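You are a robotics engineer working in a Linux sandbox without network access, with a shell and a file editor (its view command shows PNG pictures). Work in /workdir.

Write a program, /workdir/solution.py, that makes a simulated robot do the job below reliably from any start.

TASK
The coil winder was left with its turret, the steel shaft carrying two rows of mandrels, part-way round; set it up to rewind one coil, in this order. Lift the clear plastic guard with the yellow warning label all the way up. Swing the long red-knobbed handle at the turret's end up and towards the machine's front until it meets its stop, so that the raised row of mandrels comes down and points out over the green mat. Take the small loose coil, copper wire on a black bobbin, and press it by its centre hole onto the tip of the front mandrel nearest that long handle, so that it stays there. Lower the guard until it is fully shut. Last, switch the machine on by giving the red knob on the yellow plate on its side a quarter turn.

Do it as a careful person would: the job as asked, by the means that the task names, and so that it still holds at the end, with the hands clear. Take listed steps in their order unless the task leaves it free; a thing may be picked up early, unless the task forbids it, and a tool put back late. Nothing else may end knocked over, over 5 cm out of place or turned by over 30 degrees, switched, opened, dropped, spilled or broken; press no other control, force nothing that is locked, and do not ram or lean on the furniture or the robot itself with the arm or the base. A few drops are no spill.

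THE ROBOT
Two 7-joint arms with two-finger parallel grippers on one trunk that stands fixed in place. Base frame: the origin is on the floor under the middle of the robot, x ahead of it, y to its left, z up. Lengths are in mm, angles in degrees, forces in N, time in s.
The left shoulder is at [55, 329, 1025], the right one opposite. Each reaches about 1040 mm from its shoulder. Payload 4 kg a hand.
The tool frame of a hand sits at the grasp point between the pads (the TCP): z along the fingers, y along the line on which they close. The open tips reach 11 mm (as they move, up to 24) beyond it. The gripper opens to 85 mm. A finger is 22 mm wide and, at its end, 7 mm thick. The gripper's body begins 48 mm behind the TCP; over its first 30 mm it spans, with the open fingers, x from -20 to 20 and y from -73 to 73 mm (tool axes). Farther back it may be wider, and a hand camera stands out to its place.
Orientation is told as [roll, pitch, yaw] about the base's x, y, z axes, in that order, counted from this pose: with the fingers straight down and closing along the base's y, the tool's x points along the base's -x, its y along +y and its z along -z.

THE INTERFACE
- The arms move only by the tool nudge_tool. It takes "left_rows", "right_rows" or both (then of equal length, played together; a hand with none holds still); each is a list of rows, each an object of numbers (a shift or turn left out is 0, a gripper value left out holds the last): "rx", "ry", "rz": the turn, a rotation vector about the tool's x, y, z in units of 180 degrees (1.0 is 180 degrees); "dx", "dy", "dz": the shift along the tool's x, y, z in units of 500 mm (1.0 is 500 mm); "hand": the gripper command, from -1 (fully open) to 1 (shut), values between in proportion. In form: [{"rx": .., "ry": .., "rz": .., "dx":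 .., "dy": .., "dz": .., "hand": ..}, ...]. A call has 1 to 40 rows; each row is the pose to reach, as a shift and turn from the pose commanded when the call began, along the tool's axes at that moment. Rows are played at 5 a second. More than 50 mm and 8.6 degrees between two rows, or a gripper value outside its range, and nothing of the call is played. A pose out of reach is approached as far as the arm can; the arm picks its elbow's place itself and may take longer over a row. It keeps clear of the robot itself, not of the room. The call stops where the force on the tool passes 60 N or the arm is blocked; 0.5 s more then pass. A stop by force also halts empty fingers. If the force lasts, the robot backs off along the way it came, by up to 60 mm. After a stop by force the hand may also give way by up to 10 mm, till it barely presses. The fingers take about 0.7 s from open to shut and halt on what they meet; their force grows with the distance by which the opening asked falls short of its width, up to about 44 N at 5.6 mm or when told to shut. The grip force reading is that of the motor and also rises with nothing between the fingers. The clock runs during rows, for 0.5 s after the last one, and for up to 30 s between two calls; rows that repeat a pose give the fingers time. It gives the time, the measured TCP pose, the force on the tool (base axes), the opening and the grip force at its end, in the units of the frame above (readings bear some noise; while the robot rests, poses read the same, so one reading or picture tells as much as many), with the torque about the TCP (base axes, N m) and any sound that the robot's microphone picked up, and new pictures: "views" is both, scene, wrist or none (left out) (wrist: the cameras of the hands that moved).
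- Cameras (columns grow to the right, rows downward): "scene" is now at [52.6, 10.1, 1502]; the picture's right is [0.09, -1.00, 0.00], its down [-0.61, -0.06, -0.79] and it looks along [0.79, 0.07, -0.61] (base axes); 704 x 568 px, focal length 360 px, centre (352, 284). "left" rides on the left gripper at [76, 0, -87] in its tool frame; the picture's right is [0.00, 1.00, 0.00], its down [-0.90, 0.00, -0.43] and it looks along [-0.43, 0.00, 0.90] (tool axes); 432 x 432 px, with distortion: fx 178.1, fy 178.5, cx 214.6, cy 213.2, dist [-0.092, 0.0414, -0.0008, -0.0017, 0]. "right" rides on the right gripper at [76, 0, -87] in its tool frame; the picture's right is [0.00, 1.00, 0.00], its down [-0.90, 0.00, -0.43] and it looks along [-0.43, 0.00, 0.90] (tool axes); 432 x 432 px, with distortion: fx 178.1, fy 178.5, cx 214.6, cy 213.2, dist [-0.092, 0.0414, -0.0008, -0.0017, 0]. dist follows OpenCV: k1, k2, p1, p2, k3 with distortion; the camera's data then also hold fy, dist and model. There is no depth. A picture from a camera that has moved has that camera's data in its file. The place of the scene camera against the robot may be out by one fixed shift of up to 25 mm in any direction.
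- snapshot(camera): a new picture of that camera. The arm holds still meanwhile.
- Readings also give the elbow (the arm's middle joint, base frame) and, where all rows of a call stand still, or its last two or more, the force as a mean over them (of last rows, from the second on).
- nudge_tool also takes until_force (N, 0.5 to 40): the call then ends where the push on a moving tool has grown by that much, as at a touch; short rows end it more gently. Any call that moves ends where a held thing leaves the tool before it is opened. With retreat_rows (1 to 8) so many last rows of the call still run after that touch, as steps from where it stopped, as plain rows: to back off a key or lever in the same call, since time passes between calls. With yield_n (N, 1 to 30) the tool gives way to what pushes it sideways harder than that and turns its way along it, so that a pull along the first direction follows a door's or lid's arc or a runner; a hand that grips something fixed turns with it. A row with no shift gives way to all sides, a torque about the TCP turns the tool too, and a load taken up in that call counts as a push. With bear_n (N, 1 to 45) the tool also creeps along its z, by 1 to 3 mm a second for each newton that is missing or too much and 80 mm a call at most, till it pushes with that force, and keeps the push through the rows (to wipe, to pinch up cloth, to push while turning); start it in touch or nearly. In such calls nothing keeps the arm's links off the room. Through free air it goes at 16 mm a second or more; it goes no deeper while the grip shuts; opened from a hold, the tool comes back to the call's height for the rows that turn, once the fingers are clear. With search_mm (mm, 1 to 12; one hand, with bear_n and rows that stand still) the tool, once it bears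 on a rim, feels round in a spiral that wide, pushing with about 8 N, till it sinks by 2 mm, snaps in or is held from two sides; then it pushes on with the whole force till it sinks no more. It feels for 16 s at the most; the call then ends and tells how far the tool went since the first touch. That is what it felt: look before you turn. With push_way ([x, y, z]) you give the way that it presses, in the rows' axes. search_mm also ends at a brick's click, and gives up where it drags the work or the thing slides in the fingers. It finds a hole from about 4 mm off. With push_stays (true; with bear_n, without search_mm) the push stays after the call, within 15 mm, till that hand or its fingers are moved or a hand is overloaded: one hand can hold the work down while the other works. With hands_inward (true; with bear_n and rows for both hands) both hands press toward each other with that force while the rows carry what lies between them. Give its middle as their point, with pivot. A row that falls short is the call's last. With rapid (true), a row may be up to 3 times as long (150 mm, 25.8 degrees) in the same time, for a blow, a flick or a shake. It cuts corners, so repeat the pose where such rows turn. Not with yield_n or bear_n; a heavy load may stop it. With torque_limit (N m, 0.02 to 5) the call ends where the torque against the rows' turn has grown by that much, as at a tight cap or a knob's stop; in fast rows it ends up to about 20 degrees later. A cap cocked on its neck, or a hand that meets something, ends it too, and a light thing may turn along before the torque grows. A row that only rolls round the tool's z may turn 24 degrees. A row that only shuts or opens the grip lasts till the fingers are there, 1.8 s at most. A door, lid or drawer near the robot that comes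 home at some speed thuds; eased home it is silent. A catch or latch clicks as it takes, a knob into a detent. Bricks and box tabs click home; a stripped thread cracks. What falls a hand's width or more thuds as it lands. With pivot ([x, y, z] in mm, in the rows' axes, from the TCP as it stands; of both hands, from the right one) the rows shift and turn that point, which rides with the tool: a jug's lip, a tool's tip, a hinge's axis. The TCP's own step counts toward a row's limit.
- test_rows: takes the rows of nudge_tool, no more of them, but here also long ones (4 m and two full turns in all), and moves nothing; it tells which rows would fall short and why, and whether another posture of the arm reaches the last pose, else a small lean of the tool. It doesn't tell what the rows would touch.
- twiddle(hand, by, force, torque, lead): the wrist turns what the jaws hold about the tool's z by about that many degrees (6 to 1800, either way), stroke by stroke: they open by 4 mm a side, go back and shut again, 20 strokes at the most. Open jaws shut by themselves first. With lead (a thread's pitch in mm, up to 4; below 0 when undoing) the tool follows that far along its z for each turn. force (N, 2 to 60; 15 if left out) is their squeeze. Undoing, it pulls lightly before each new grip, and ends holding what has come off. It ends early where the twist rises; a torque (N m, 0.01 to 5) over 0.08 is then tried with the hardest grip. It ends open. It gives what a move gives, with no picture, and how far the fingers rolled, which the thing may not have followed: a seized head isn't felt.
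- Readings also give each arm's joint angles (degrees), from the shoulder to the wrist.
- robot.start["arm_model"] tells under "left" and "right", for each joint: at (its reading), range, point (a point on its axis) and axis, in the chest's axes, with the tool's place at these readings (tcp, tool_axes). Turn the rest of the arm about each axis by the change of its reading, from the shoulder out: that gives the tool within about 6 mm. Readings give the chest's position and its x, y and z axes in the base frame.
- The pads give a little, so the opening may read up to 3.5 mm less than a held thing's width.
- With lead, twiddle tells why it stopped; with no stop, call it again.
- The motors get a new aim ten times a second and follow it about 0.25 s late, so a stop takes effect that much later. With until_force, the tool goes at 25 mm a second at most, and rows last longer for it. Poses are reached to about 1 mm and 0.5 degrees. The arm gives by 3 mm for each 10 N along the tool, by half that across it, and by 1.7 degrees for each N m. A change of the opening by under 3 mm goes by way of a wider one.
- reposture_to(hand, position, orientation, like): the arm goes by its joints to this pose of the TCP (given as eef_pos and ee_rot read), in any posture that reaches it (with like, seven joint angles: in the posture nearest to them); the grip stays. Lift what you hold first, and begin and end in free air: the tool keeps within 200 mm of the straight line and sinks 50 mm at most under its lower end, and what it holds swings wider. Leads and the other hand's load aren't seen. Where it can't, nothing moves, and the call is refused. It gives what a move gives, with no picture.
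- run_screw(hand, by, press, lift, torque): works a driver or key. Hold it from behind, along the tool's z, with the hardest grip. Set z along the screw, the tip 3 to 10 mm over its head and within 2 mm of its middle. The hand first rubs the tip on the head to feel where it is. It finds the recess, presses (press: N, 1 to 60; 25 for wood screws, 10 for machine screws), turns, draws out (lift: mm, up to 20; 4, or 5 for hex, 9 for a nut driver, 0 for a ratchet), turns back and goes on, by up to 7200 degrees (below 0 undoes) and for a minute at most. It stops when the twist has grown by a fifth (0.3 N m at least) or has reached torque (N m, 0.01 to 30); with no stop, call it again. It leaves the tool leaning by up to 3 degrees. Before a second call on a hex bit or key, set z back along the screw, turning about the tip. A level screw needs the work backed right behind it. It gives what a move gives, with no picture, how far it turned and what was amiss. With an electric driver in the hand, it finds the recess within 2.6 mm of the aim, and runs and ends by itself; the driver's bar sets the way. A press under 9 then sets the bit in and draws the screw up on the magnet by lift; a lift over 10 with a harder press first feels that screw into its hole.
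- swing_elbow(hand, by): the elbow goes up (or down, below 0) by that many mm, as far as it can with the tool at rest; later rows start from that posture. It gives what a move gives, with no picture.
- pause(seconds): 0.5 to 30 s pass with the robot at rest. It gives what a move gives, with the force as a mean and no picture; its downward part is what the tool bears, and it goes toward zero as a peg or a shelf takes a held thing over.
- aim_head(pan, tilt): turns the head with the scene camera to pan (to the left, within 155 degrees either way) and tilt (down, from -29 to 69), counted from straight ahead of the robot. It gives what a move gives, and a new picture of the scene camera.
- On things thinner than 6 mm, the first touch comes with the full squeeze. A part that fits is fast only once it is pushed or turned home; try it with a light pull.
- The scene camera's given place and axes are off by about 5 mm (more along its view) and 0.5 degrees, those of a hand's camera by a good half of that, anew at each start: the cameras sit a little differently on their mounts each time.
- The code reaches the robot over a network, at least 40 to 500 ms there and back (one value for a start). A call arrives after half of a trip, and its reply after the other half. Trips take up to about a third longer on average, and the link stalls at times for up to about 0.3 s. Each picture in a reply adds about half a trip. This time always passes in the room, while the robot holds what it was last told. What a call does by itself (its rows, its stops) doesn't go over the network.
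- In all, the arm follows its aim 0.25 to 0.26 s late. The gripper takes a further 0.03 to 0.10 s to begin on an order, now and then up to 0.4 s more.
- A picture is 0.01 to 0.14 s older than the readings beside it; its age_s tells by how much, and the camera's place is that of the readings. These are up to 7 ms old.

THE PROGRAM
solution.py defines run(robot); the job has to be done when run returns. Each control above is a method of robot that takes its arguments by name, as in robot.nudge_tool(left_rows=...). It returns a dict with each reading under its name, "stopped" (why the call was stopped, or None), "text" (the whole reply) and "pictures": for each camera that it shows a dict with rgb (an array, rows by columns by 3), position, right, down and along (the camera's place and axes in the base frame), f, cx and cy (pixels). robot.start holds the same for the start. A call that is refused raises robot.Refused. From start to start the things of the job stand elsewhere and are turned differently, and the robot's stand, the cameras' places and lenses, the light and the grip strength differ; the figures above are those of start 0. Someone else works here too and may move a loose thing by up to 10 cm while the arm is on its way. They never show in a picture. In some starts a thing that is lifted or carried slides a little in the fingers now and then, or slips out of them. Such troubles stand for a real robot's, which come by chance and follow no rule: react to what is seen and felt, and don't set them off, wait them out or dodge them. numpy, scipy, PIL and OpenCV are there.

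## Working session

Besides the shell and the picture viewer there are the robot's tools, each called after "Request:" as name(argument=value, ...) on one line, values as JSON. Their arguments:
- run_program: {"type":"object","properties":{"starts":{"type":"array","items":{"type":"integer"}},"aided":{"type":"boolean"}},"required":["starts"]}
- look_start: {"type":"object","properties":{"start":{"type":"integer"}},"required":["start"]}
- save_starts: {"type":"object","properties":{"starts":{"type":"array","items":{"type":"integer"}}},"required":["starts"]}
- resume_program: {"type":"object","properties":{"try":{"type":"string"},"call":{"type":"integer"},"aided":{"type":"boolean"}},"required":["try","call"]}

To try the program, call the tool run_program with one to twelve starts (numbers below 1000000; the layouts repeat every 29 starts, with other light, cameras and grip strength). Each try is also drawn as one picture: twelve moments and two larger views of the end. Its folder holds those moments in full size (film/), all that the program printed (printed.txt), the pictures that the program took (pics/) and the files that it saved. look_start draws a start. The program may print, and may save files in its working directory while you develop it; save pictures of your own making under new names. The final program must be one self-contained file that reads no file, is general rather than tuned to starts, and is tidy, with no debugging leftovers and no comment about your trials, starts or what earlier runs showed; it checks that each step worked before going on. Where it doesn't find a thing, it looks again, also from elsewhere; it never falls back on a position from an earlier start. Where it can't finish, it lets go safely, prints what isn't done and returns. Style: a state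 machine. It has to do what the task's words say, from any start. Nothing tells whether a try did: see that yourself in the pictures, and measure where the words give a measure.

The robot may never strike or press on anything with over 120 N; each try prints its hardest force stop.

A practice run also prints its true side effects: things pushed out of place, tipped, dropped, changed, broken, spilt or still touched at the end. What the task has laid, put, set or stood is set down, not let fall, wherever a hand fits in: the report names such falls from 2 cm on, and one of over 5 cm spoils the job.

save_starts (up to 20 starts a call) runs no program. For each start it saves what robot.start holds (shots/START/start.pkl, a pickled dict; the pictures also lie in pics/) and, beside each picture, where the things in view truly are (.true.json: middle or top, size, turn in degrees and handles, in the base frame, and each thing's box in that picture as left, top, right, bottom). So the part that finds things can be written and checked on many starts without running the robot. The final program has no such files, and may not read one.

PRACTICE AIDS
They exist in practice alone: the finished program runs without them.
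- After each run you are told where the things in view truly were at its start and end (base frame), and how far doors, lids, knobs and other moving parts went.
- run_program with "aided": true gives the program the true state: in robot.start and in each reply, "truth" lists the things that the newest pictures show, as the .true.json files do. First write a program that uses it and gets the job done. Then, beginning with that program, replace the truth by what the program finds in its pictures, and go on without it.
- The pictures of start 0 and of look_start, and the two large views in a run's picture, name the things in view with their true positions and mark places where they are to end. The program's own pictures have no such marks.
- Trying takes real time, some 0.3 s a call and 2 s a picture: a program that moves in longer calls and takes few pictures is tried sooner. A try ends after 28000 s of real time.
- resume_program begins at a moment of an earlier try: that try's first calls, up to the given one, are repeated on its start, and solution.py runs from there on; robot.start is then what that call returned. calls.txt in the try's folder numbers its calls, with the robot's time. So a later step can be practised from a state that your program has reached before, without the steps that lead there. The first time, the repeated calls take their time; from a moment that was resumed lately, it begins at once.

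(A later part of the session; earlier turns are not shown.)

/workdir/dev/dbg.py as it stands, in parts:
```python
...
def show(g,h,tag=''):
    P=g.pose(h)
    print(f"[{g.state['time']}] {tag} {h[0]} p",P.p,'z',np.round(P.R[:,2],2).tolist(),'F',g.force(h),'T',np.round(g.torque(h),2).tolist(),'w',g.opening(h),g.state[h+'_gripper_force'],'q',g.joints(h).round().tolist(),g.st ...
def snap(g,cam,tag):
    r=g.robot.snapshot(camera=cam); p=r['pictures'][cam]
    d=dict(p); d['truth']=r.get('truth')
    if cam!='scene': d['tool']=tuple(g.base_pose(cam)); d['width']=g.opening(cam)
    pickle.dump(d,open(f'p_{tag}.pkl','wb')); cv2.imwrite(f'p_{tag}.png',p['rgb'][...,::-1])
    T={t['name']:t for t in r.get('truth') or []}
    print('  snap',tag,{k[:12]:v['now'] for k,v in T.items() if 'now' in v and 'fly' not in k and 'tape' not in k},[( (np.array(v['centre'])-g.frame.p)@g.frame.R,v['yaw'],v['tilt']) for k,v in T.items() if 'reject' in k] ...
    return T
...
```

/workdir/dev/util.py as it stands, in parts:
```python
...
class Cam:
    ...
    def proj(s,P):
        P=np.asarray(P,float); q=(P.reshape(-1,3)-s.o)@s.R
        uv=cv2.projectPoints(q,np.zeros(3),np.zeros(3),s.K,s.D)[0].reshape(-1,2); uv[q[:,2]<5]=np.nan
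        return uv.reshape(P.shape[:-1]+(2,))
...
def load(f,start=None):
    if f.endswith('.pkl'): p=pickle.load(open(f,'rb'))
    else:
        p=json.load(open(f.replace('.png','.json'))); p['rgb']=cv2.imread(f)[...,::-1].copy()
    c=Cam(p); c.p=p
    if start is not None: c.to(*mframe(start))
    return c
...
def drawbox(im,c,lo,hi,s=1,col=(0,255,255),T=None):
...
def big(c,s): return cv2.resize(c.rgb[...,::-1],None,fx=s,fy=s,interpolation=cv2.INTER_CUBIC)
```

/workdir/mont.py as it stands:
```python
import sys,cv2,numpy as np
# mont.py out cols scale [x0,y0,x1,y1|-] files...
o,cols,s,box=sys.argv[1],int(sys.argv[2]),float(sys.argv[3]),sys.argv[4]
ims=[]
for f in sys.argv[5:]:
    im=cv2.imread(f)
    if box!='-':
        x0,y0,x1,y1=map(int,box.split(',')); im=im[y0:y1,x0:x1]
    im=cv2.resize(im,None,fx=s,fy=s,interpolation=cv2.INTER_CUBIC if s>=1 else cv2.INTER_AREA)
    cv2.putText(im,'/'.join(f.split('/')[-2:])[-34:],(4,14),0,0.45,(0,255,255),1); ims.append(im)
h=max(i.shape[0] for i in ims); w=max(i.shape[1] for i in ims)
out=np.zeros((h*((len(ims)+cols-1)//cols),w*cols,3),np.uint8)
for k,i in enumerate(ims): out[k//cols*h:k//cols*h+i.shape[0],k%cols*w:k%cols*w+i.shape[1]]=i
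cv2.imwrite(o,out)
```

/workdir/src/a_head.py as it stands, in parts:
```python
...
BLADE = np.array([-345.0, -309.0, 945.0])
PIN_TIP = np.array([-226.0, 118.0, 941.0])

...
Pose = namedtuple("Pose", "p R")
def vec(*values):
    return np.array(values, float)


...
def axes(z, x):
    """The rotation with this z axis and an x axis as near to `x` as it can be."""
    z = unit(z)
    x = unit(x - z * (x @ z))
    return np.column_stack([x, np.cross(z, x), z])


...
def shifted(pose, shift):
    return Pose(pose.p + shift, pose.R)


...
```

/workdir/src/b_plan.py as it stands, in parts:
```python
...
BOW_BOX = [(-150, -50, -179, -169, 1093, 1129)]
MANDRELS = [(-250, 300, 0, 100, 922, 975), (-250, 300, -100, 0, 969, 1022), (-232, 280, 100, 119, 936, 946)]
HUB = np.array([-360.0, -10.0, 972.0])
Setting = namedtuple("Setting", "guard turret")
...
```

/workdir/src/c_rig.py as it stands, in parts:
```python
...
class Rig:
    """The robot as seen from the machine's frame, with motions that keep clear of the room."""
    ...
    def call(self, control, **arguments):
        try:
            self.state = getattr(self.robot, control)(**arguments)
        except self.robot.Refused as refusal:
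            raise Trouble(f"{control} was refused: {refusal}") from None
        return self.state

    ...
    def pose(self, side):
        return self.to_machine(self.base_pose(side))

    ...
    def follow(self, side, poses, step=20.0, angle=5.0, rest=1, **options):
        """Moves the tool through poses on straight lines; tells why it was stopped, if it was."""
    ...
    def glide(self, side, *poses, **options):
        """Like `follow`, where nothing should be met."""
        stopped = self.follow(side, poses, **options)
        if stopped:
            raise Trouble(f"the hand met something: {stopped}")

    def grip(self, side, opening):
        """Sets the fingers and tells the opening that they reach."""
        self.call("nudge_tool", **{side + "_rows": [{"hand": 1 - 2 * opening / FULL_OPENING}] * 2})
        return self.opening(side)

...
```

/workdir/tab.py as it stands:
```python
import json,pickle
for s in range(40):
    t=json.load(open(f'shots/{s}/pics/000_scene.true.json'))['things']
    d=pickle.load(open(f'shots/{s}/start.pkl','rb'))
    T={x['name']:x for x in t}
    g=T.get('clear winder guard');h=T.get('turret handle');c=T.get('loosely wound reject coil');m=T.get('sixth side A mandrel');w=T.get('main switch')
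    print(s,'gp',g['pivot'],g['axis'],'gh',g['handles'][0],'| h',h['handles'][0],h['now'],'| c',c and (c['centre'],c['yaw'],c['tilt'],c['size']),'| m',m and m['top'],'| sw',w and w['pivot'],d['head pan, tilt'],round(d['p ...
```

View /workdir/v/m.png

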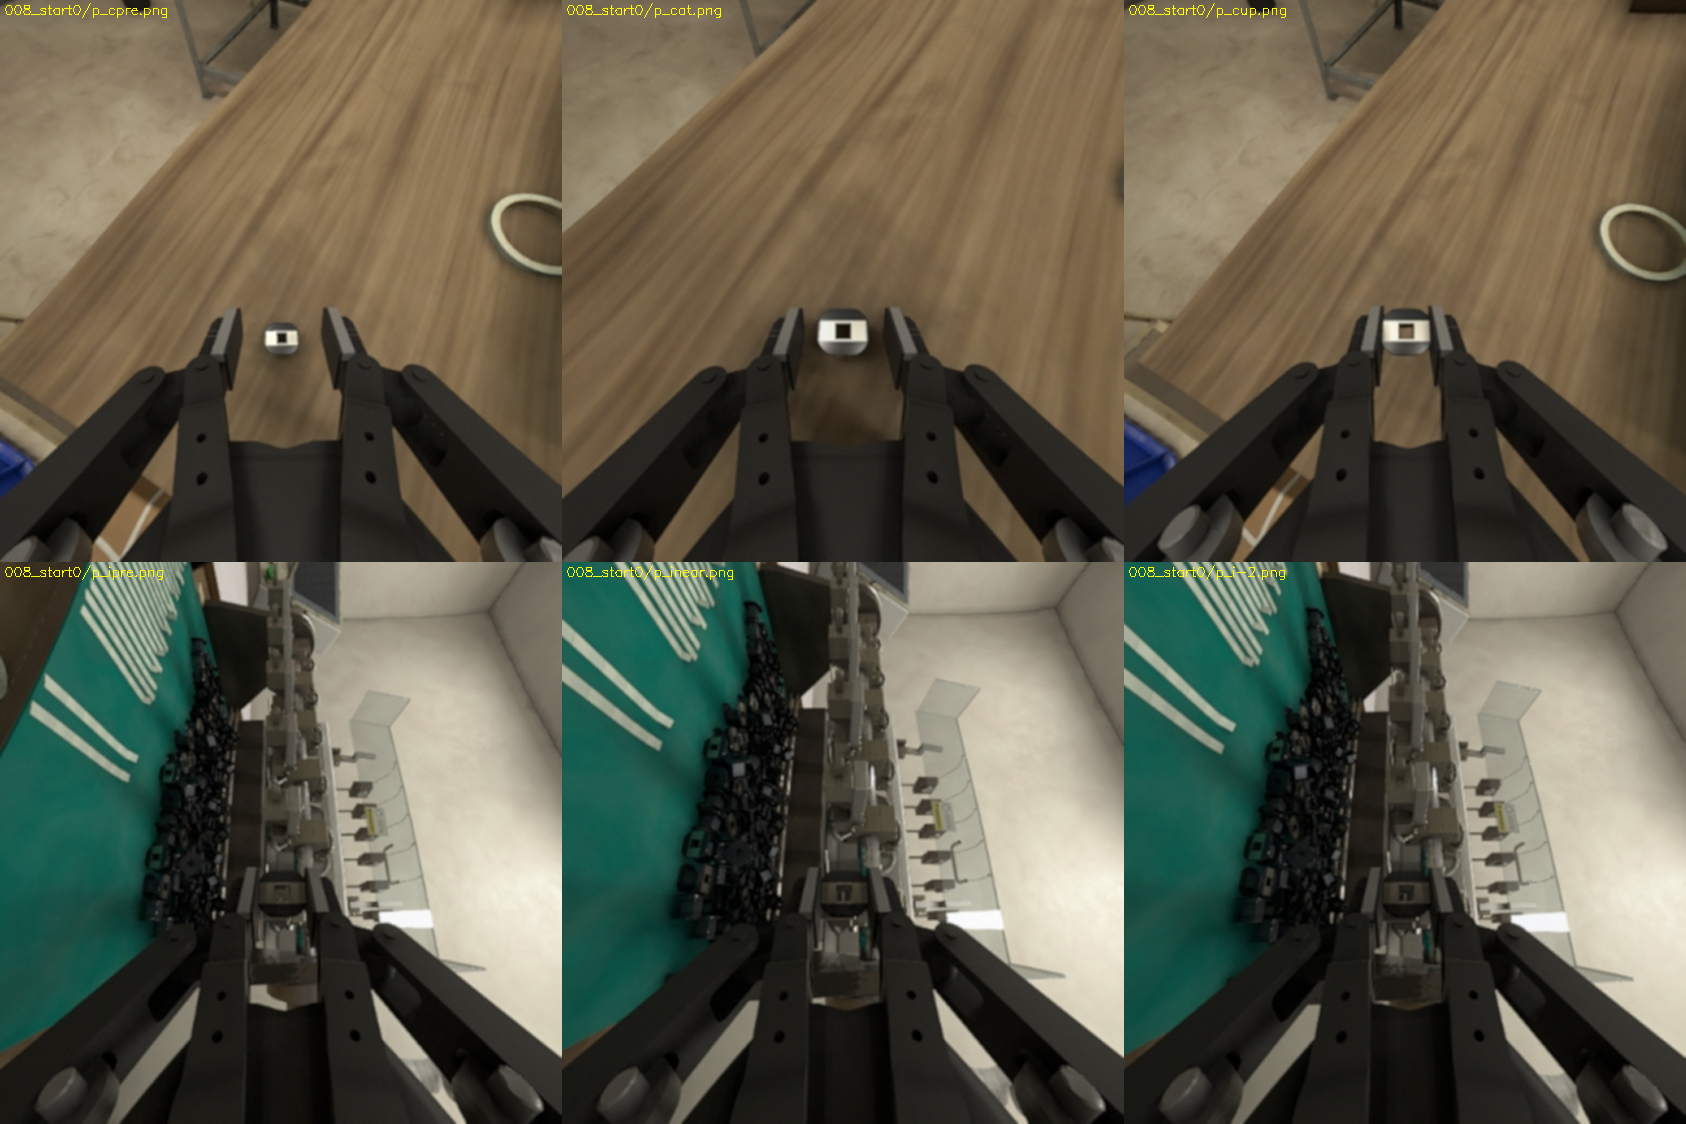

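```bash
cd /workdir; cat dev/util.py; ls runs/007_start0 | head -80; python3 - <<'E'
import pickle
for f in ['runs/008_start0/p_s.pkl','runs/008_start0/p_inear.pkl']:
    d=pickle.load(open(f,'rb'))
    for t in d['truth']:
        if 'mandrel' in t['name'] or 'reject' in t['name']: print(t)
import json
for t in json.load(open('shots/0/pics/000_scene.true.json')):
    print(t)
E
```

```text
import numpy as np, cv2, pickle, json, glob, os
from scipy.spatial.transform import Rotation as Rot
np.set_printoptions(precision=2,suppress=True,linewidth=170)
exec(open('/workdir/dev/base.py').read())
class Cam:
    def __init__(s,p):
        s.rgb=p.get('rgb'); s.o=np.array(p['position'],float)
        R=np.column_stack([p['right'],p['down'],p['along']]); u,_,v=np.linalg.svd(R); s.R=u@v
        s.K=np.array([[p['f'],0,p['cx']],[0,p.get('fy',p['f']),p['cy']],[0,0,1.]]); s.D=np.array(p.get('dist',np.zeros(5)),float)
    def proj(s,P):
        P=np.asarray(P,float); q=(P.reshape(-1,3)-s.o)@s.R
        uv=cv2.projectPoints(q,np.zeros(3),np.zeros(3),s.K,s.D)[0].reshape(-1,2); uv[q[:,2]<5]=np.nan
        return uv.reshape(P.shape[:-1]+(2,))
    def ray(s,uv):
        uv=np.asarray(uv,float); n=cv2.undistortPointsIter(uv.reshape(-1,1,2),s.K,s.D,None,None,(3,30,1e-6)).reshape(-1,2)
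        d=np.c_[n,np.ones(len(n))]@s.R.T; d/=np.linalg.norm(d,axis=1)[:,None]; return d.reshape(uv.shape[:-1]+(3,))
    def hit(s,uv,axis,val):
        d=s.ray(uv); return s.o+d*((val-s.o[axis])/d[...,axis])[...,None]
    def to(s,o,M):
        s.o=M.T@(s.o-o); s.R=M.T@s.R; return s
def mframe(start):
    t=json.load(open(f'/workdir/shots/{start%29}/pics/000_scene.true.json'))['things']
    g=[x for x in t if x['name']=='turret handle'][0]; a=unit(g['axis'])
    return np.array(g['pivot'])*[1,1,0],np.column_stack([a,np.cross(Z,a),Z])
def load(f,start=None):
    if f.endswith('.pkl'): p=pickle.load(open(f,'rb'))
    else:
        p=json.load(open(f.replace('.png','.json'))); p['rgb']=cv2.imread(f)[...,::-1].copy()
    c=Cam(p); c.p=p
    if start is not None: c.to(*mframe(start))
    return c
def tri(cams,uvs):
    A=np.zeros((3,3));b=np.zeros(3)
    for c,uv in zip(cams,uvs):
        d=c.ray(uv); N=np.eye(3)-np.outer(d,d); A+=N; b+=N@c.o
    return np.linalg.solve(A,b)
def drawbox(im,c,lo,hi,s=1,col=(0,255,255),T=None):
    import itertools
    C=np.array(list(itertools.product(*zip(lo,hi))),float)
    if T is not None: C=T(C)
    for i in range(8):
        for j in range(i):
            if bin(i^j).count('1')==1:
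                uv=c.proj(np.linspace(C[i],C[j],30)); uv=uv[np.isfinite(uv).all(1)]; uv=uv[(np.abs(uv-250)<600).all(1)]
                if len(uv)>1: cv2.polylines(im,[np.round(((uv+.5)*s-.5)*16).astype(np.int32)],False,col,1,cv2.LINE_AA,4)
def big(c,s): return cv2.resize(c.rgb[...,::-1],None,fx=s,fy=s,interpolation=cv2.INTER_CUBIC)
calls.txt
film
film.png
p_b-3.pkl
p_b-3.png
p_b0.pkl
p_b0.png
p_b15.pkl
p_b15.png
p_b40.pkl
p_b40.png
p_b5.pkl
p_b5.png
p_b70.pkl
p_b70.png
p_bback.pkl
p_bback.png
p_bgrip.pkl
p_bgrip.png
p_bpre.pkl
p_bpre.png
p_end.pkl
p_end.png
p_g10.pkl
p_g10.png
p_g100.pkl
p_g100.png
p_g102.pkl
p_g102.png
p_g30.pkl
p_g30.png
p_g60.pkl
p_g60.png
p_g90.pkl
p_g90.png
p_g97.pkl
p_g97.png
p_gat.pkl
p_gat.png
p_gback.pkl
p_gback.png
p_ggrip.pkl
p_ggrip.png
p_gpre.pkl
p_gpre.png
p_m0.pkl
p_m0.png
p_m2.pkl
p_m2.png
p_open.pkl
p_open.png
pics
printed.txt
solution.py
{'name': 'loosely wound reject coil', 'centre': [624.0, 438.0, 719.0], 'size': [26.0, 24.0, 19.0], 'yaw': 118.0, 'tilt': 0, 'foot_top_z': [710.0, 729.0]}
{'name': 'sixth side A mandrel', 'top': [674.0, 152.0, 941.0], 'size': [8.0, 19.0], 'yaw': -180.0}
{'name': 'loosely wound reject coil', 'centre': [675.0, 171.0, 941.0], 'size': [26.0, 24.0, 19.0], 'yaw': -102.0, 'tilt': 90, 'foot_top_z': [927.0, 954.0]}
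{'name': 'sixth side A mandrel', 'top': [674.0, 152.0, 941.0], 'size': [8.0, 19.0], 'yaw': -180.0}
time_s
things
```

```bash
cd /workdir; cat > /tmp/a.py <<'E'
exec(open('dev/util.py').read())
ims=[]
for f in ['runs/007_start0/p_m0.pkl','runs/007_start0/p_m2.pkl','runs/007_start0/p_bback.pkl','runs/008_start0/p_irel.pkl','runs/008_start0/p_iback.pkl','runs/008_start0/p_ipre.pkl']:
    c=load(f,0); s=8; im=big(c,s)
    raw=im.copy()
    drawbox(im,c,(-230,99,937),(-222,118,945),s,(0,255,255))
    drawbox(im,c,(-230,108.5,933),(-222,127.5,941),s,(0,0,255))
    u=(c.proj(np.array([-226,115,941.]))*s).astype(int); print(f,c.o,u/s)
    w=200
    ims.append(np.vstack([raw[u[1]-w:u[1]+w,u[0]-w:u[0]+w],im[u[1]-w:u[1]+w,u[0]-w:u[0]+w]]))
ims=[i for i in ims if i.shape==(800,400,3)]
o=np.hstack(ims); o=(255*(o/255.)**0.7).astype(np.uint8)
cv2.imwrite('v/m.png',o)
E
python3 /tmp/a.py
```

```text
runs/007_start0/p_m0.pkl [-243.6  269.1  940.8] [214.75 253.62]
runs/007_start0/p_m2.pkl [-229.9  193.4 1040. ] [210.75 217.75]
runs/007_start0/p_bback.pkl [-518.3   98.5 1166.3] [228.62  64.12]
runs/008_start0/p_irel.pkl [-235.3  243.1  940.2] [212.5  274.38]
runs/008_start0/p_iback.pkl [-235.9  303.8  939. ] [213.38 278.25]
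runs/008_start0/p_ipre.pkl [-241.1  307.7  941.3] [214.75 260.25]
```

View /workdir/v/m.png

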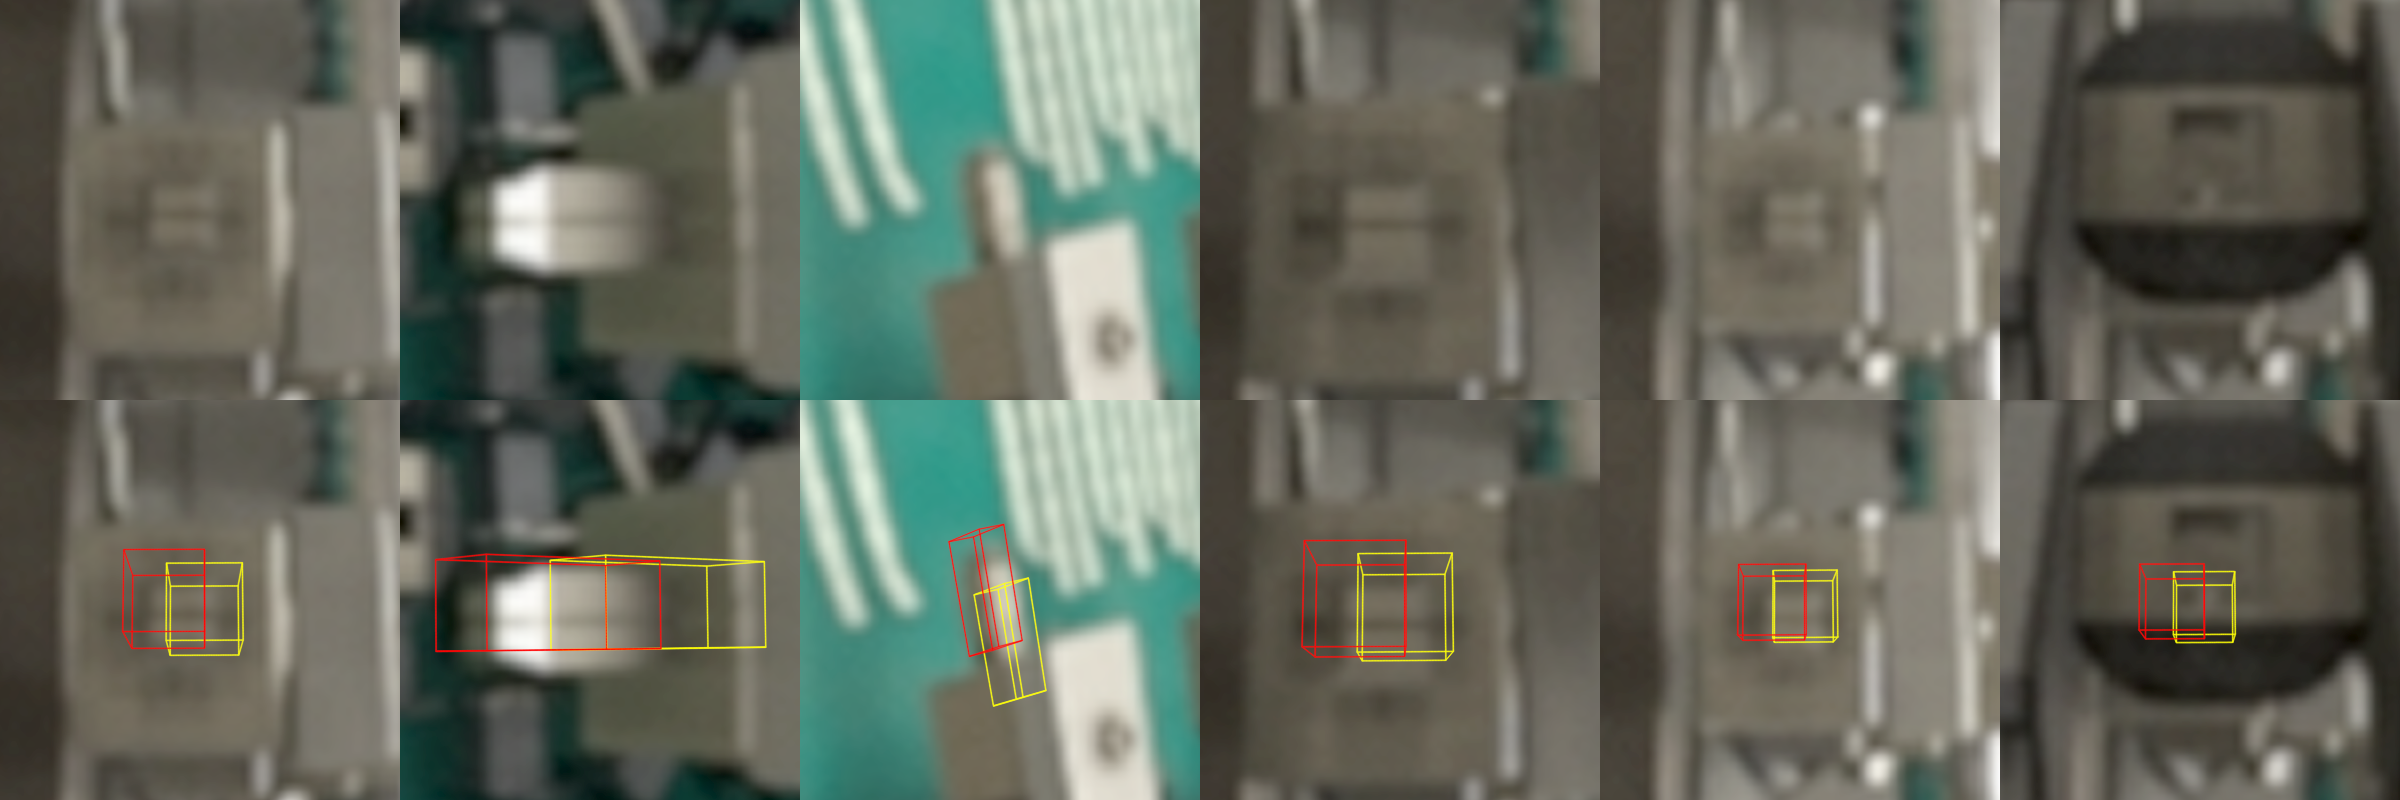

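```bash
cd /workdir; cut -c1-150 runs/008_start0/calls.txt | head -50; python3 tab.py 2>/dev/null | head -45 | cut -c1-220
```

```text
1 1.5 s nudge_tool
2 4.2 s reposture_to
3 6.6 s reposture_to
4 9.0 s reposture_to
5 9.4 s snapshot
6 11.7 s nudge_tool
7 12.0 s snapshot
8 13.9 s nudge_tool
9 14.3 s snapshot
10 16.8 s nudge_tool
11 17.1 s snapshot
12 20.2 s nudge_tool
13 20.6 s snapshot
14 24.2 s nudge_tool
15 24.6 s snapshot
16 28.3 s nudge_tool
17 28.7 s snapshot
18 30.6 s nudge_tool
19 30.9 s snapshot
20 32.8 s nudge_tool
21 33.1 s snapshot
22 35.0 s nudge_tool
23 35.4 s snapshot
24 38.4 s nudge_tool
25 40.5 s nudge_tool
26 40.9 s snapshot
27 44.1 s reposture_to
28 46.8 s reposture_to
29 49.8 s reposture_to
30 53.4 s reposture_to
31 56.5 s reposture_to
32 59.6 s reposture_to
33 62.9 s reposture_to
34 66.0 s reposture_to
35 69.0 s reposture_to
36 69.4 s snapshot
37 71.7 s nudge_tool
38 74.8 s reposture_to
39 77.7 s reposture_to
40 80.9 s reposture_to
41 83.9 s reposture_to
42 84.3 s snapshot
43 86.7 s nudge_tool
44 88.4 s nudge_tool
45 88.8 s snapshot
46 90.8 s nudge_tool
47 91.2 s snapshot
48 94.3 s nudge_tool
49 94.7 s snapshot
50 97.6 s nudge_tool
0 gp [900.0, -260.0, 1122.0] [1.0, 0.0, 0.0] gh [800.0, -140.0, 1124.0] | h [459.0, -55.0, 975.0] 80.0 | c ([624.0, 438.0, 719.0], 118.0, 0, [26.0, 24.0, 19.0]) | m [674.0, 85.0, 1083.0] | sw [573.0, -275.0, 945.0] [5.3,
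1 gp [950.0, -260.0, 1122.0] [1.0, 0.0, 0.0] gh [850.0, -140.0, 1124.0] | h [509.0, -55.0, 975.0] 80.0 | c ([670.0, 414.0, 719.0], 51.0, 0, [26.0, 24.0, 19.0]) | m [724.0, 85.0, 1083.0] | sw [623.0, -275.0, 945.0] [-2.9,
2 gp [900.0, -210.0, 1122.0] [1.0, 0.0, 0.0] gh [800.0, -90.0, 1124.0] | h [459.0, -5.0, 975.0] 80.0 | c ([617.0, 316.0, 719.0], 43.0, 0, [26.0, 24.0, 19.0]) | m [674.0, 135.0, 1083.0] | sw [573.0, -225.0, 945.0] [1.9, 4
3 gp [900.0, -210.0, 1122.0] [1.0, 0.0, 0.0] gh [800.0, -90.0, 1124.0] | h [459.0, -5.0, 975.0] 80.0 | c ([624.0, 410.0, 719.0], -44.0, 0, [26.0, 24.0, 19.0]) | m [674.0, 135.0, 1083.0] | sw [573.0, -225.0, 945.0] [0.2, 
4 gp [900.0, -260.0, 1122.0] [1.0, 0.0, 0.0] gh [800.0, -140.0, 1124.0] | h [459.0, -55.0, 975.0] 80.0 | c ([606.0, 403.0, 719.0], 73.0, 0, [26.0, 24.0, 19.0]) | m [674.0, 85.0, 1083.0] | sw [573.0, -275.0, 945.0] [-0.3,
5 gp [900.0, -160.0, 1122.0] [1.0, 0.0, 0.0] gh [800.0, -40.0, 1124.0] | h [459.0, 45.0, 975.0] 80.0 | c ([587.0, 258.0, 719.0], -153.0, 0, [26.0, 24.0, 19.0]) | m [674.0, 185.0, 1083.0] | sw [573.0, -175.0, 945.0] [8.0,
6 gp [900.0, -210.0, 1122.0] [1.0, 0.0, 0.0] gh [800.0, -90.0, 1124.0] | h [459.0, -5.0, 975.0] 80.0 | c ([587.0, 441.0, 719.0], 9.0, 0, [26.0, 24.0, 19.0]) | m [674.0, 135.0, 1083.0] | sw [573.0, -225.0, 945.0] [-0.3, 4
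7 gp [900.0, -210.0, 1122.0] [1.0, 0.0, 0.0] gh [800.0, -90.0, 1124.0] | h [459.0, -5.0, 975.0] 80.0 | c ([584.0, 475.0, 719.0], -144.0, 0, [26.0, 24.0, 19.0]) | m [674.0, 135.0, 1083.0] | sw [573.0, -225.0, 945.0] [10.4
8 gp [900.0, -260.0, 1122.0] [1.0, 0.0, 0.0] gh [800.0, -140.0, 1124.0] | h [459.0, -55.0, 975.0] 80.0 | c ([596.0, 304.0, 719.0], -109.0, 0, [26.0, 24.0, 19.0]) | m [674.0, 85.0, 1083.0] | sw [573.0, -275.0, 945.0] [-5.
9 gp [950.0, -260.0, 1122.0] [1.0, 0.0, 0.0] gh [850.0, -140.0, 1124.0] | h [509.0, -55.0, 975.0] 80.0 | c ([663.0, 323.0, 719.0], -157.0, 0, [26.0, 24.0, 19.0]) | m [724.0, 85.0, 1083.0] | sw [623.0, -275.0, 945.0] [1.9
10 gp [523.0, -750.0, 1122.0] [0.71, -0.71, 0.0] gh [537.0, -594.0, 1124.0] | h [356.0, -293.0, 975.0] 80.0 | c ([699.0, -177.0, 719.0], 56.0, 0, [26.0, 24.0, 19.0]) | m [607.0, -346.0, 1083.0] | sw [281.0, -529.0, 945.0
11 gp [950.0, -210.0, 1122.0] [1.0, 0.0, 0.0] gh [850.0, -90.0, 1124.0] | h [509.0, -5.0, 975.0] 80.0 | c ([673.0, 409.0, 719.0], 140.0, 0, [26.0, 24.0, 19.0]) | m [724.0, 135.0, 1083.0] | sw [623.0, -225.0, 945.0] [2.4,
12 gp [900.0, -210.0, 1122.0] [1.0, 0.0, 0.0] gh [800.0, -90.0, 1124.0] | h [459.0, -5.0, 975.0] 80.0 | c ([583.0, 427.0, 719.0], 80.0, 0, [26.0, 24.0, 19.0]) | m [674.0, 135.0, 1083.0] | sw [573.0, -225.0, 945.0] [5.8, 
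13 gp [453.0, -820.0, 1122.0] [0.71, -0.71, 0.0] gh [467.0, -665.0, 1124.0] | h [285.0, -364.0, 975.0] 80.0 | c ([686.0, -181.0, 719.0], 6.0, 0, [26.0, 24.0, 19.0]) | m [536.0, -417.0, 1083.0] | sw [211.0, -600.0, 945.0]
14 gp [900.0, -210.0, 1122.0] [1.0, 0.0, 0.0] gh [800.0, -90.0, 1124.0] | h [459.0, -5.0, 975.0] 80.0 | c ([588.0, 253.0, 719.0], 55.0, 0, [26.0, 24.0, 19.0]) | m [674.0, 135.0, 1083.0] | sw [573.0, -225.0, 945.0] [-4.1,
15 gp [950.0, -160.0, 1122.0] [1.0, 0.0, 0.0] gh [850.0, -40.0, 1124.0] | h [509.0, 45.0, 975.0] 80.0 | c ([671.0, 422.0, 719.0], -142.0, 0, [26.0, 24.0, 19.0]) | m [724.0, 185.0, 1083.0] | sw [623.0, -175.0, 945.0] [11.
16 gp [950.0, -160.0, 1122.0] [1.0, 0.0, 0.0] gh [850.0, -40.0, 1124.0] | h [509.0, 45.0, 975.0] 80.0 | c ([643.0, 361.0, 719.0], 5.0, 0, [26.0, 24.0, 19.0]) | m [724.0, 185.0, 1083.0] | sw [623.0, -175.0, 945.0] [-0.1, 
17 gp [950.0, -160.0, 1122.0] [1.0, 0.0, 0.0] gh [850.0, -40.0, 1124.0] | h [509.0, 45.0, 975.0] 80.0 | c ([641.0, 429.0, 719.0], -61.0, 0, [26.0, 24.0, 19.0]) | m [724.0, 185.0, 1083.0] | sw [623.0, -175.0, 945.0] [-2.3
18 gp [900.0, -160.0, 1122.0] [1.0, 0.0, 0.0] gh [800.0, -40.0, 1124.0] | h [459.0, 45.0, 975.0] 80.0 | c ([601.0, 397.0, 719.0], -133.0, 0, [26.0, 24.0, 19.0]) | m [674.0, 185.0, 1083.0] | sw [573.0, -175.0, 945.0] [4.3
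19 gp [900.0, -210.0, 1122.0] [1.0, 0.0, 0.0] gh [800.0, -90.0, 1124.0] | h [459.0, -5.0, 975.0] 80.0 | c ([624.0, 378.0, 719.0], -25.0, 0, [26.0, 24.0, 19.0]) | m [674.0, 135.0, 1083.0] | sw [573.0, -225.0, 945.0] [5.2,
20 gp [950.0, -160.0, 1122.0] [1.0, 0.0, 0.0] gh [850.0, -40.0, 1124.0] | h [509.0, 45.0, 975.0] 80.0 | c ([671.0, 469.0, 719.0], -25.0, 0, [26.0, 24.0, 19.0]) | m [724.0, 185.0, 1083.0] | sw [623.0, -175.0, 945.0] [3.7,
21 gp [900.0, -160.0, 1122.0] [1.0, 0.0, 0.0] gh [800.0, -40.0, 1124.0] | h [459.0, 45.0, 975.0] 80.0 | c ([602.0, 549.0, 719.0], 70.0, 0, [26.0, 24.0, 19.0]) | m [674.0, 185.0, 1083.0] | sw [573.0, -175.0, 945.0] [4.7, 
22 gp [900.0, -260.0, 1122.0] [1.0, 0.0, 0.0] gh [800.0, -140.0, 1124.0] | h [459.0, -55.0, 975.0] 80.0 | c ([606.0, 346.0, 719.0], 169.0, 0, [26.0, 24.0, 19.0]) | m [674.0, 85.0, 1083.0] | sw [573.0, -275.0, 945.0] [1.7
23 gp [950.0, -210.0, 1122.0] [1.0, 0.0, 0.0] gh [850.0, -90.0, 1124.0] | h [509.0, -5.0, 975.0] 80.0 | c ([640.0, 497.0, 719.0], 139.0, 0, [26.0, 24.0, 19.0]) | m [724.0, 135.0, 1083.0] | sw [623.0, -225.0, 945.0] [12.5
24 gp [900.0, -160.0, 1122.0] [1.0, 0.0, 0.0] gh [800.0, -40.0, 1124.0] | h [459.0, 45.0, 975.0] 80.0 | c ([604.0, 392.0, 719.0], 0.0, 0, [26.0, 24.0, 19.0]) | m [674.0, 185.0, 1083.0] | sw [573.0, -175.0, 945.0] [12.2, 
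25 gp [900.0, -160.0, 1122.0] [1.0, 0.0, 0.0] gh [800.0, -40.0, 1124.0] | h [459.0, 45.0, 975.0] 80.0 | c ([615.0, 383.0, 719.0], -163.0, 0, [26.0, 24.0, 19.0]) | m [674.0, 185.0, 1083.0] | sw [573.0, -175.0, 945.0] [3.6
26 gp [900.0, -160.0, 1122.0] [1.0, 0.0, 0.0] gh [800.0, -40.0, 1124.0] | h [459.0, 45.0, 975.0] 80.0 | c ([588.0, 444.0, 719.0], 19.0, 0, [26.0, 24.0, 19.0]) | m [674.0, 185.0, 1083.0] | sw [573.0, -175.0, 945.0] [4.1, 
27 gp [950.0, -260.0, 1122.0] [1.0, 0.0, 0.0] gh [850.0, -140.0, 1124.0] | h [509.0, -55.0, 975.0] 80.0 | c ([638.0, 227.0, 719.0], 103.0, 0, [26.0, 24.0, 19.0]) | m [724.0, 85.0, 1083.0] | sw [623.0, -275.0, 945.0] [-8.
28 gp [950.0, -210.0, 1122.0] [1.0, 0.0, 0.0] gh [850.0, -90.0, 1124.0] | h [509.0, -5.0, 975.0] 80.0 | c ([662.0, 413.0, 719.0], -32.0, 0, [26.0, 24.0, 19.0]) | m [724.0, 135.0, 1083.0] | sw [623.0, -225.0, 945.0] [0.9,
29 gp [900.0, -260.0, 1122.0] [1.0, 0.0, 0.0] gh [800.0, -140.0, 1124.0] | h [459.0, -55.0, 975.0] 80.0 | c ([624.0, 438.0, 719.0], 118.0, 0, [26.0, 24.0, 19.0]) | m [674.0, 85.0, 1083.0] | sw [573.0, -275.0, 945.0] [2.3
30 gp [950.0, -260.0, 1122.0] [1.0, 0.0, 0.0] gh [850.0, -140.0, 1124.0] | h [509.0, -55.0, 975.0] 80.0 | c ([670.0, 414.0, 719.0], 51.0, 0, [26.0, 24.0, 19.0]) | m [724.0, 85.0, 1083.0] | sw [623.0, -275.0, 945.0] [-6.0
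31 gp [900.0, -210.0, 1122.0] [1.0, 0.0, 0.0] gh [800.0, -90.0, 1124.0] | h [459.0, -5.0, 975.0] 80.0 | c ([617.0, 316.0, 719.0], 43.0, 0, [26.0, 24.0, 19.0]) | m [674.0, 135.0, 1083.0] | sw [573.0, -225.0, 945.0] [-0.6,
32 gp [900.0, -210.0, 1122.0] [1.0, 0.0, 0.0] gh [800.0, -90.0, 1124.0] | h [459.0, -5.0, 975.0] 80.0 | c ([624.0, 410.0, 719.0], -44.0, 0, [26.0, 24.0, 19.0]) | m [674.0, 135.0, 1083.0] | sw [573.0, -225.0, 945.0] [8.1,
33 gp [900.0, -260.0, 1122.0] [1.0, 0.0, 0.0] gh [800.0, -140.0, 1124.0] | h [459.0, -55.0, 975.0] 80.0 | c ([606.0, 403.0, 719.0], 73.0, 0, [26.0, 24.0, 19.0]) | m [674.0, 85.0, 1083.0] | sw [573.0, -275.0, 945.0] [-1.3
34 gp [900.0, -160.0, 1122.0] [1.0, 0.0, 0.0] gh [800.0, -40.0, 1124.0] | h [459.0, 45.0, 975.0] 80.0 | c ([587.0, 258.0, 719.0], -153.0, 0, [26.0, 24.0, 19.0]) | m [674.0, 185.0, 1083.0] | sw [573.0, -175.0, 945.0] [8.7
35 gp [900.0, -210.0, 1122.0] [1.0, 0.0, 0.0] gh [800.0, -90.0, 1124.0] | h [459.0, -5.0, 975.0] 80.0 | c ([587.0, 441.0, 719.0], 9.0, 0, [26.0, 24.0, 19.0]) | m [674.0, 135.0, 1083.0] | sw [573.0, -225.0, 945.0] [-0.1, 
36 gp [900.0, -210.0, 1122.0] [1.0, 0.0, 0.0] gh [800.0, -90.0, 1124.0] | h [459.0, -5.0, 975.0] 80.0 | c ([584.0, 475.0, 719.0], -144.0, 0, [26.0, 24.0, 19.0]) | m [674.0, 135.0, 1083.0] | sw [573.0, -225.0, 945.0] [5.8
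37 gp [900.0, -260.0, 1122.0] [1.0, 0.0, 0.0] gh [800.0, -140.0, 1124.0] | h [459.0, -55.0, 975.0] 80.0 | c ([596.0, 304.0, 719.0], -109.0, 0, [26.0, 24.0, 19.0]) | m [674.0, 85.0, 1083.0] | sw [573.0, -275.0, 945.0] [1.
38 gp [950.0, -260.0, 1122.0] [1.0, 0.0, 0.0] gh [850.0, -140.0, 1124.0] | h [509.0, -55.0, 975.0] 80.0 | c ([663.0, 323.0, 719.0], -157.0, 0, [26.0, 24.0, 19.0]) | m [724.0, 85.0, 1083.0] | sw [623.0, -275.0, 945.0] [-0
39 gp [523.0, -750.0, 1122.0] [0.71, -0.71, 0.0] gh [537.0, -594.0, 1124.0] | h [356.0, -293.0, 975.0] 80.0 | c ([699.0, -177.0, 719.0], 56.0, 0, [26.0, 24.0, 19.0]) | m [607.0, -346.0, 1083.0] | sw [281.0, -529.0, 945.0
```

```bash
cd /workdir; sed -n 58,100p runs/008_start0/calls.txt | tr '\n' ';'; sed -i 's/PIN_TIP = np.array(\[-226.0, 118.0, 941.0\])/PIN_TIP = np.array([-226.0, 127.5, 937.0])/' src/a_head.py; sed -i 's/(-232, 280, 100, 119, 936, 946)/(-232, 280, 100, 128, 932, 942)/; s/(-250, 300, 0, 100, 922, 975)/(-250, 300, 0, 108, 922, 975)/' src/b_plan.py
cat > dev/e6.py <<'E'
def run(robot):
    g=Rig(robot); g.frame=Pose(vec(900,34,0),np.eye(3)); g.setting=Setting(100,0)
    h='left'
    inh=vec(-4.8,0,16.9)
    R=axes(vec(1,-1,0),Y)
    at=lambda d,o=0:Pose(PIN_TIP+o+Y*(9.5+d)-R@inh,R)
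    g.glide(h,at(6),step=8,rest=3); g.glide(h,at(6),rest=2); show(g,h,'near'); snap(g,h,'inear')
    g.follow(h,[at(-25)],step=2,until_force=5); show(g,h,'touch'); snap(g,h,'itouch')
    way=(R.T@-Y).tolist()
    for n in (10,20,30,40):
        g.call('nudge_tool',left_rows=[{}]*8,bear_n=n,push_way=way); show(g,h,n); snap(g,h,f'i{n}')
    g.grip(h,45); show(g,h,'rel'); snap(g,h,'irel')
    g.glide(h,shifted(g.pose(h),Y*60),step=10); show(g,h,'back'); snap(g,h,'iback')
    snap(g,'scene','end')
E
cat src/a_head.py src/b_plan.py src/c_rig.py dev/dbg.py dev/e6.py > solution.py
```

```text
58 107.8 s nudge_tool;59 109.5 s nudge_tool;60 109.9 s snapshot;61 110.4 s snapshot;62 112.2 s nudge_tool;63 114.9 s reposture_to;64 117.8 s reposture_to;65 118.1 s snapshot;66 120.4 s nudge_tool;67 120.8 s snapshot;68 122.8 s nudge_tool;69 123.2 s snapshot;70 125.0 s nudge_tool;71 125.4 s snapshot;72 128.3 s nudge_tool;73 128.6 s snapshot;74 132.0 s reposture_to;75 134.9 s reposture_to;76 135.2 s snapshot;77 137.5 s nudge_tool;78 138.8 s nudge_tool;79 139.1 s snapshot;80 141.2 s nudge_tool;81 141.6 s snapshot;82 144.1 s nudge_tool;83 144.5 s snapshot;84 147.3 s nudge_tool;85 147.7 s snapshot;86 151.5 s nudge_tool;87 151.9 s snapshot;88 155.6 s nudge_tool;89 155.9 s snapshot;90 160.5 s nudge_tool;91 160.9 s snapshot;92 165.2 s nudge_tool;93 165.6 s snapshot;94 170.7 s nudge_tool;95 171.1 s snapshot;96 172.8 s nudge_tool;97 173.2 s snapshot;98 175.6 s nudge_tool;99 176.0 s snapshot;100 176.6 s snapshot;
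```

Request:
resume_program(try="runs/008_start0", call=76, aided=true)

```text
start 0: the program ran to its end; ended at 161 s after 18 calls; force stops 0; side effects: none; picture: runs/009_start0/film.png
truly, at the start (base frame, mm): clear winder guard middle [920.0, -141.0, 1077.0], turned to -0.0 degrees (shut 0.0, open 100.0); turret handle middle [908.0, 32.0, 972.0], turned to 80.0 degrees (shut 0.0, open 180.0); loosely wound reject coil middle [624.0, 438.0, 719.0], turned 118.0 degrees; sixth side A mandrel top [674.0, 85.0, 1083.0], turned -180.0 degrees; main switch middle [562.0, -275.0, 945.0], turned to 0.0 degrees (shut 0.0, open 90.0); sixth winding flyer middle [674.0, -144.0, 1007.0], turned to 0.0 degrees (shut 0.0, open 360.0)
truly, at the end (base frame, mm): clear winder guard middle [920.0, -236.0, 1247.0], turned to 100.0 degrees (shut 0.0, open 100.0); turret handle middle [908.0, 33.0, 973.0], turned to -0.0 degrees (shut 0.0, open 180.0); loosely wound reject coil middle [674.0, 151.0, 937.0], turned -90.0 degrees; sixth side A mandrel top [674.0, 152.0, 941.0], turned -180.0 degrees; main switch middle [562.0, -275.0, 945.0], turned to 0.0 degrees (shut 0.0, open 90.0); empty bobbin middle [670.0, 103.0, 812.0], turned -86.0 degrees; empty bobbin middle [695.0, 100.0, 809.0], turned 0.0 degrees; empty bobbin middle [722.0, 106.0, 812.0], turned 179.0 degrees; tape strip length middle [778.0, 206.0, 800.0], turned to 0.0 degrees (shut 0.0, open 110.0); tape strip length middle [777.0, 218.0, 800.0], turned to 0.1 degrees (shut 0.0, open 110.0); tape strip length middle [779.0, 195.0, 800.0], turned to -0.1 degrees (shut 0.0, open 110.0); tape strip length middle [776.0, 230.0, 800.0], turned to -0.1 degrees (shut 0.0, open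 110.0); empty bobbin middle [653.0, 75.0, 812.0], turned 91.0 degrees; tape strip length middle [781.0, 183.0, 800.0], turned to 0.0 degrees (shut 0.0, open 110.0); empty bobbin middle [746.0, 100.0, 812.0], turned -101.0 degrees; tape strip middle [775.0, 243.0, 800.0], turned -175.0 degrees
truly, parts that move: clear winder guard turns from 0 (shut) to 100 (open) degrees: -0 at the start, -0 to 100 on the way, 100 at the end; turret handle turns from 0 (shut) to 180 (open) degrees: 80 at the start, 0 to 80 on the way, -0 at the end; main switch turns from 0 (shut) to 90 (open) degrees: 0 at the start, 0 to 0 on the way, 0 at the end; sixth winding flyer turns from 0 (shut) to 360 (open) degrees: 0 at the start, 0 to 0 on the way, 0 at the end; fifth winding flyer turns from 0 (shut) to 360 (open) degrees: 0 at the start, 0 to 0 on the way, 0 at the end; tape strip length turns from 0 (shut) to 110 (open) degrees: -0.1 at the start, -0.1 to -0.1 on the way, -0.1 at the end; tape strip length turns from 0 (shut) to 110 (open) degrees: 0.1 at the start, 0.1 to 0.1 on the way, 0.1 at the end; tape strip length turns from 0 (shut) to 110 (open) degrees: 0 at the start, 0 to 0 on the way, 0 at the end
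 by as much as was asked; the commanded pose now lies on the row's line, as far along as the tool got ["stopped in row 8 (left hand): the force on the tool changed by as much as was asked; the commanded pose now lies on the row's line, as far along as the tool got"]
  snap itouch {'clear winder': 100.0, 'turret handl': -0.0, 'main switch': 0.0} [(array([-226.,  132.,  937.]), -104.0, 90)] [array([-226.,  118.,  941.])]
[145.4] 10 l p [-234.9  146.2  936.5] z [0.71, -0.71, 0.0] F [-6.6  9.2  1.4] T [-0.02, -0.01, -0.06] w 25.5 43.8 q [-54.0, 103.0, -83.0, 114.0, 18.0, -16.0, -4.0]  []
  snap i10 {'clear winder': 100.0, 'turret handl': -0.0, 'main switch': 0.0} [(array([-226.,  130.,  937.]), -90.0, 90)] [array([-226.,  118.,  941.])]
[148.5] 20 l p [-235.   138.9  936.7] z [0.71, -0.7, 0.0] F [-10.7  15.3   1.4] T [0.02, -0.04, -0.11] w 25.5 43.6 q [-54.0, 103.0, -83.0, 114.0, 18.0, -17.0, -4.0]  []
  snap i20 {'clear winder': 100.0, 'turret handl': -0.0, 'main switch': 0.0} [(array([-226.,  122.,  937.]), -87.0, 90)] [array([-226.,  118.,  941.])]
[151.5] 30 l p [-235.   132.6  936.7] z [0.72, -0.69, 0.01] F [-17.8  30.   -0.7] T [-0.21, -0.03, 0.0] w 25.5 44.3 q [-52.0, 104.0, -83.0, 115.0, 18.0, -20.0, -4.0]  []
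  snap i30 {'clear winder': 100.0, 'turret handl': -0.0, 'main switch': 0.0} [(array([-226.,  117.,  937.]), -82.0, 91)] [array([-226.,  118.,  941.])]
[154.6] 40 l p [-234.9  132.2  936.7] z [0.73, -0.68, 0.01] F [-22.6  39.6  -0.1] T [-0.17, -0.05, 0.13] w 25.5 44.3 q [-52.0, 103.0, -82.0, 116.0, 18.0, -22.0, -3.0]  []
  snap i40 {'clear winder': 100.0, 'turret handl': -0.0, 'main switch': 0.0} [(array([-226.,  117.,  937.]), -84.0, 91)] [array([-226.,  118.,  941.])]
[157.0] rel l p [-234.4  131.1  936.6] z [0.73, -0.68, 0.01] F [ 1.1 -0.2  0.2] T [0.01, -0.01, -0.01] w 45.6 0.0 q [-52.0, 104.0, -82.0, 116.0, 18.0, -22.0, -3.0]  []
  snap irel {'clear winder': 100.0, 'turret handl': 0.0, 'main switch': 0.0} [(array([-226.,  117.,  937.]), -89.0, 91)] [array([-226.,  118.,  941.])]
[159.8] back l p [-231.2  165.   935.7] z [0.71, -0.71, 0.0] F [ 0.2 -0.1 -0.2] T [0.03, 0.0, 0.04] w 45.6 0.1 q [-57.0, 104.0, -84.0, 112.0, 19.0, -12.0, -4.0]  []
  snap iback {'clear winder': 100.0, 'turret handl': -0.0, 'main switch': 0.0} [(array([-226.,  117.,  937.]), -90.0, 91)] [array([-226.,  118.,  941.])]
  snap end {'clear winder': 100.0, 'turret handl': -0.0, 'main switch': 0.0} [(array([-226.,  117.,  937.]), -90.0, 91)] [array([-226.,  118.,  941.])]
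```

```bash
cd /workdir; cut -c1-250 runs/009_start0/printed.txt | head -4; R=runs/009_start0; python3 mont.py v/m.png 3 3 130,170,300,340 $R/p_inear.png $R/p_itouch.png $R/p_i20.png $R/p_i40.png $R/p_irel.png $R/p_iback.png
```

```text
[139.3] near l p [-234.9  158.7  937. ] z [0.71, -0.71, -0.0] F [ 0.  -0.1 -0.4] T [0.0, -0.01, 0.0] w 25.5 43.6 q [-56.0, 103.0, -83.0, 114.0, 18.0, -13.0, -4.0]  []
  snap inear {'clear winder': 100.0, 'turret handl': 0.0, 'main switch': 0.0} [(array([-226.,  143.,  937.]), -102.0, 90)] [array([-226.,  118.,  941.])]
[142.4] touch l p [-234.6  148.2  936.6] z [0.7, -0.71, -0.0] F [-3.   1.   0.2] T [-0.02, -0.03, -0.02] w 25.5 44.1 q [-55.0, 103.0, -83.0, 114.0, 18.0, -15.0, -4.0] stopped in row 8 (left hand): the force on the tool changed by as much as was asked
  snap itouch {'clear winder': 100.0, 'turret handl': -0.0, 'main switch': 0.0} [(array([-226.,  132.,  937.]), -104.0, 90)] [array([-226.,  118.,  941.])]
```

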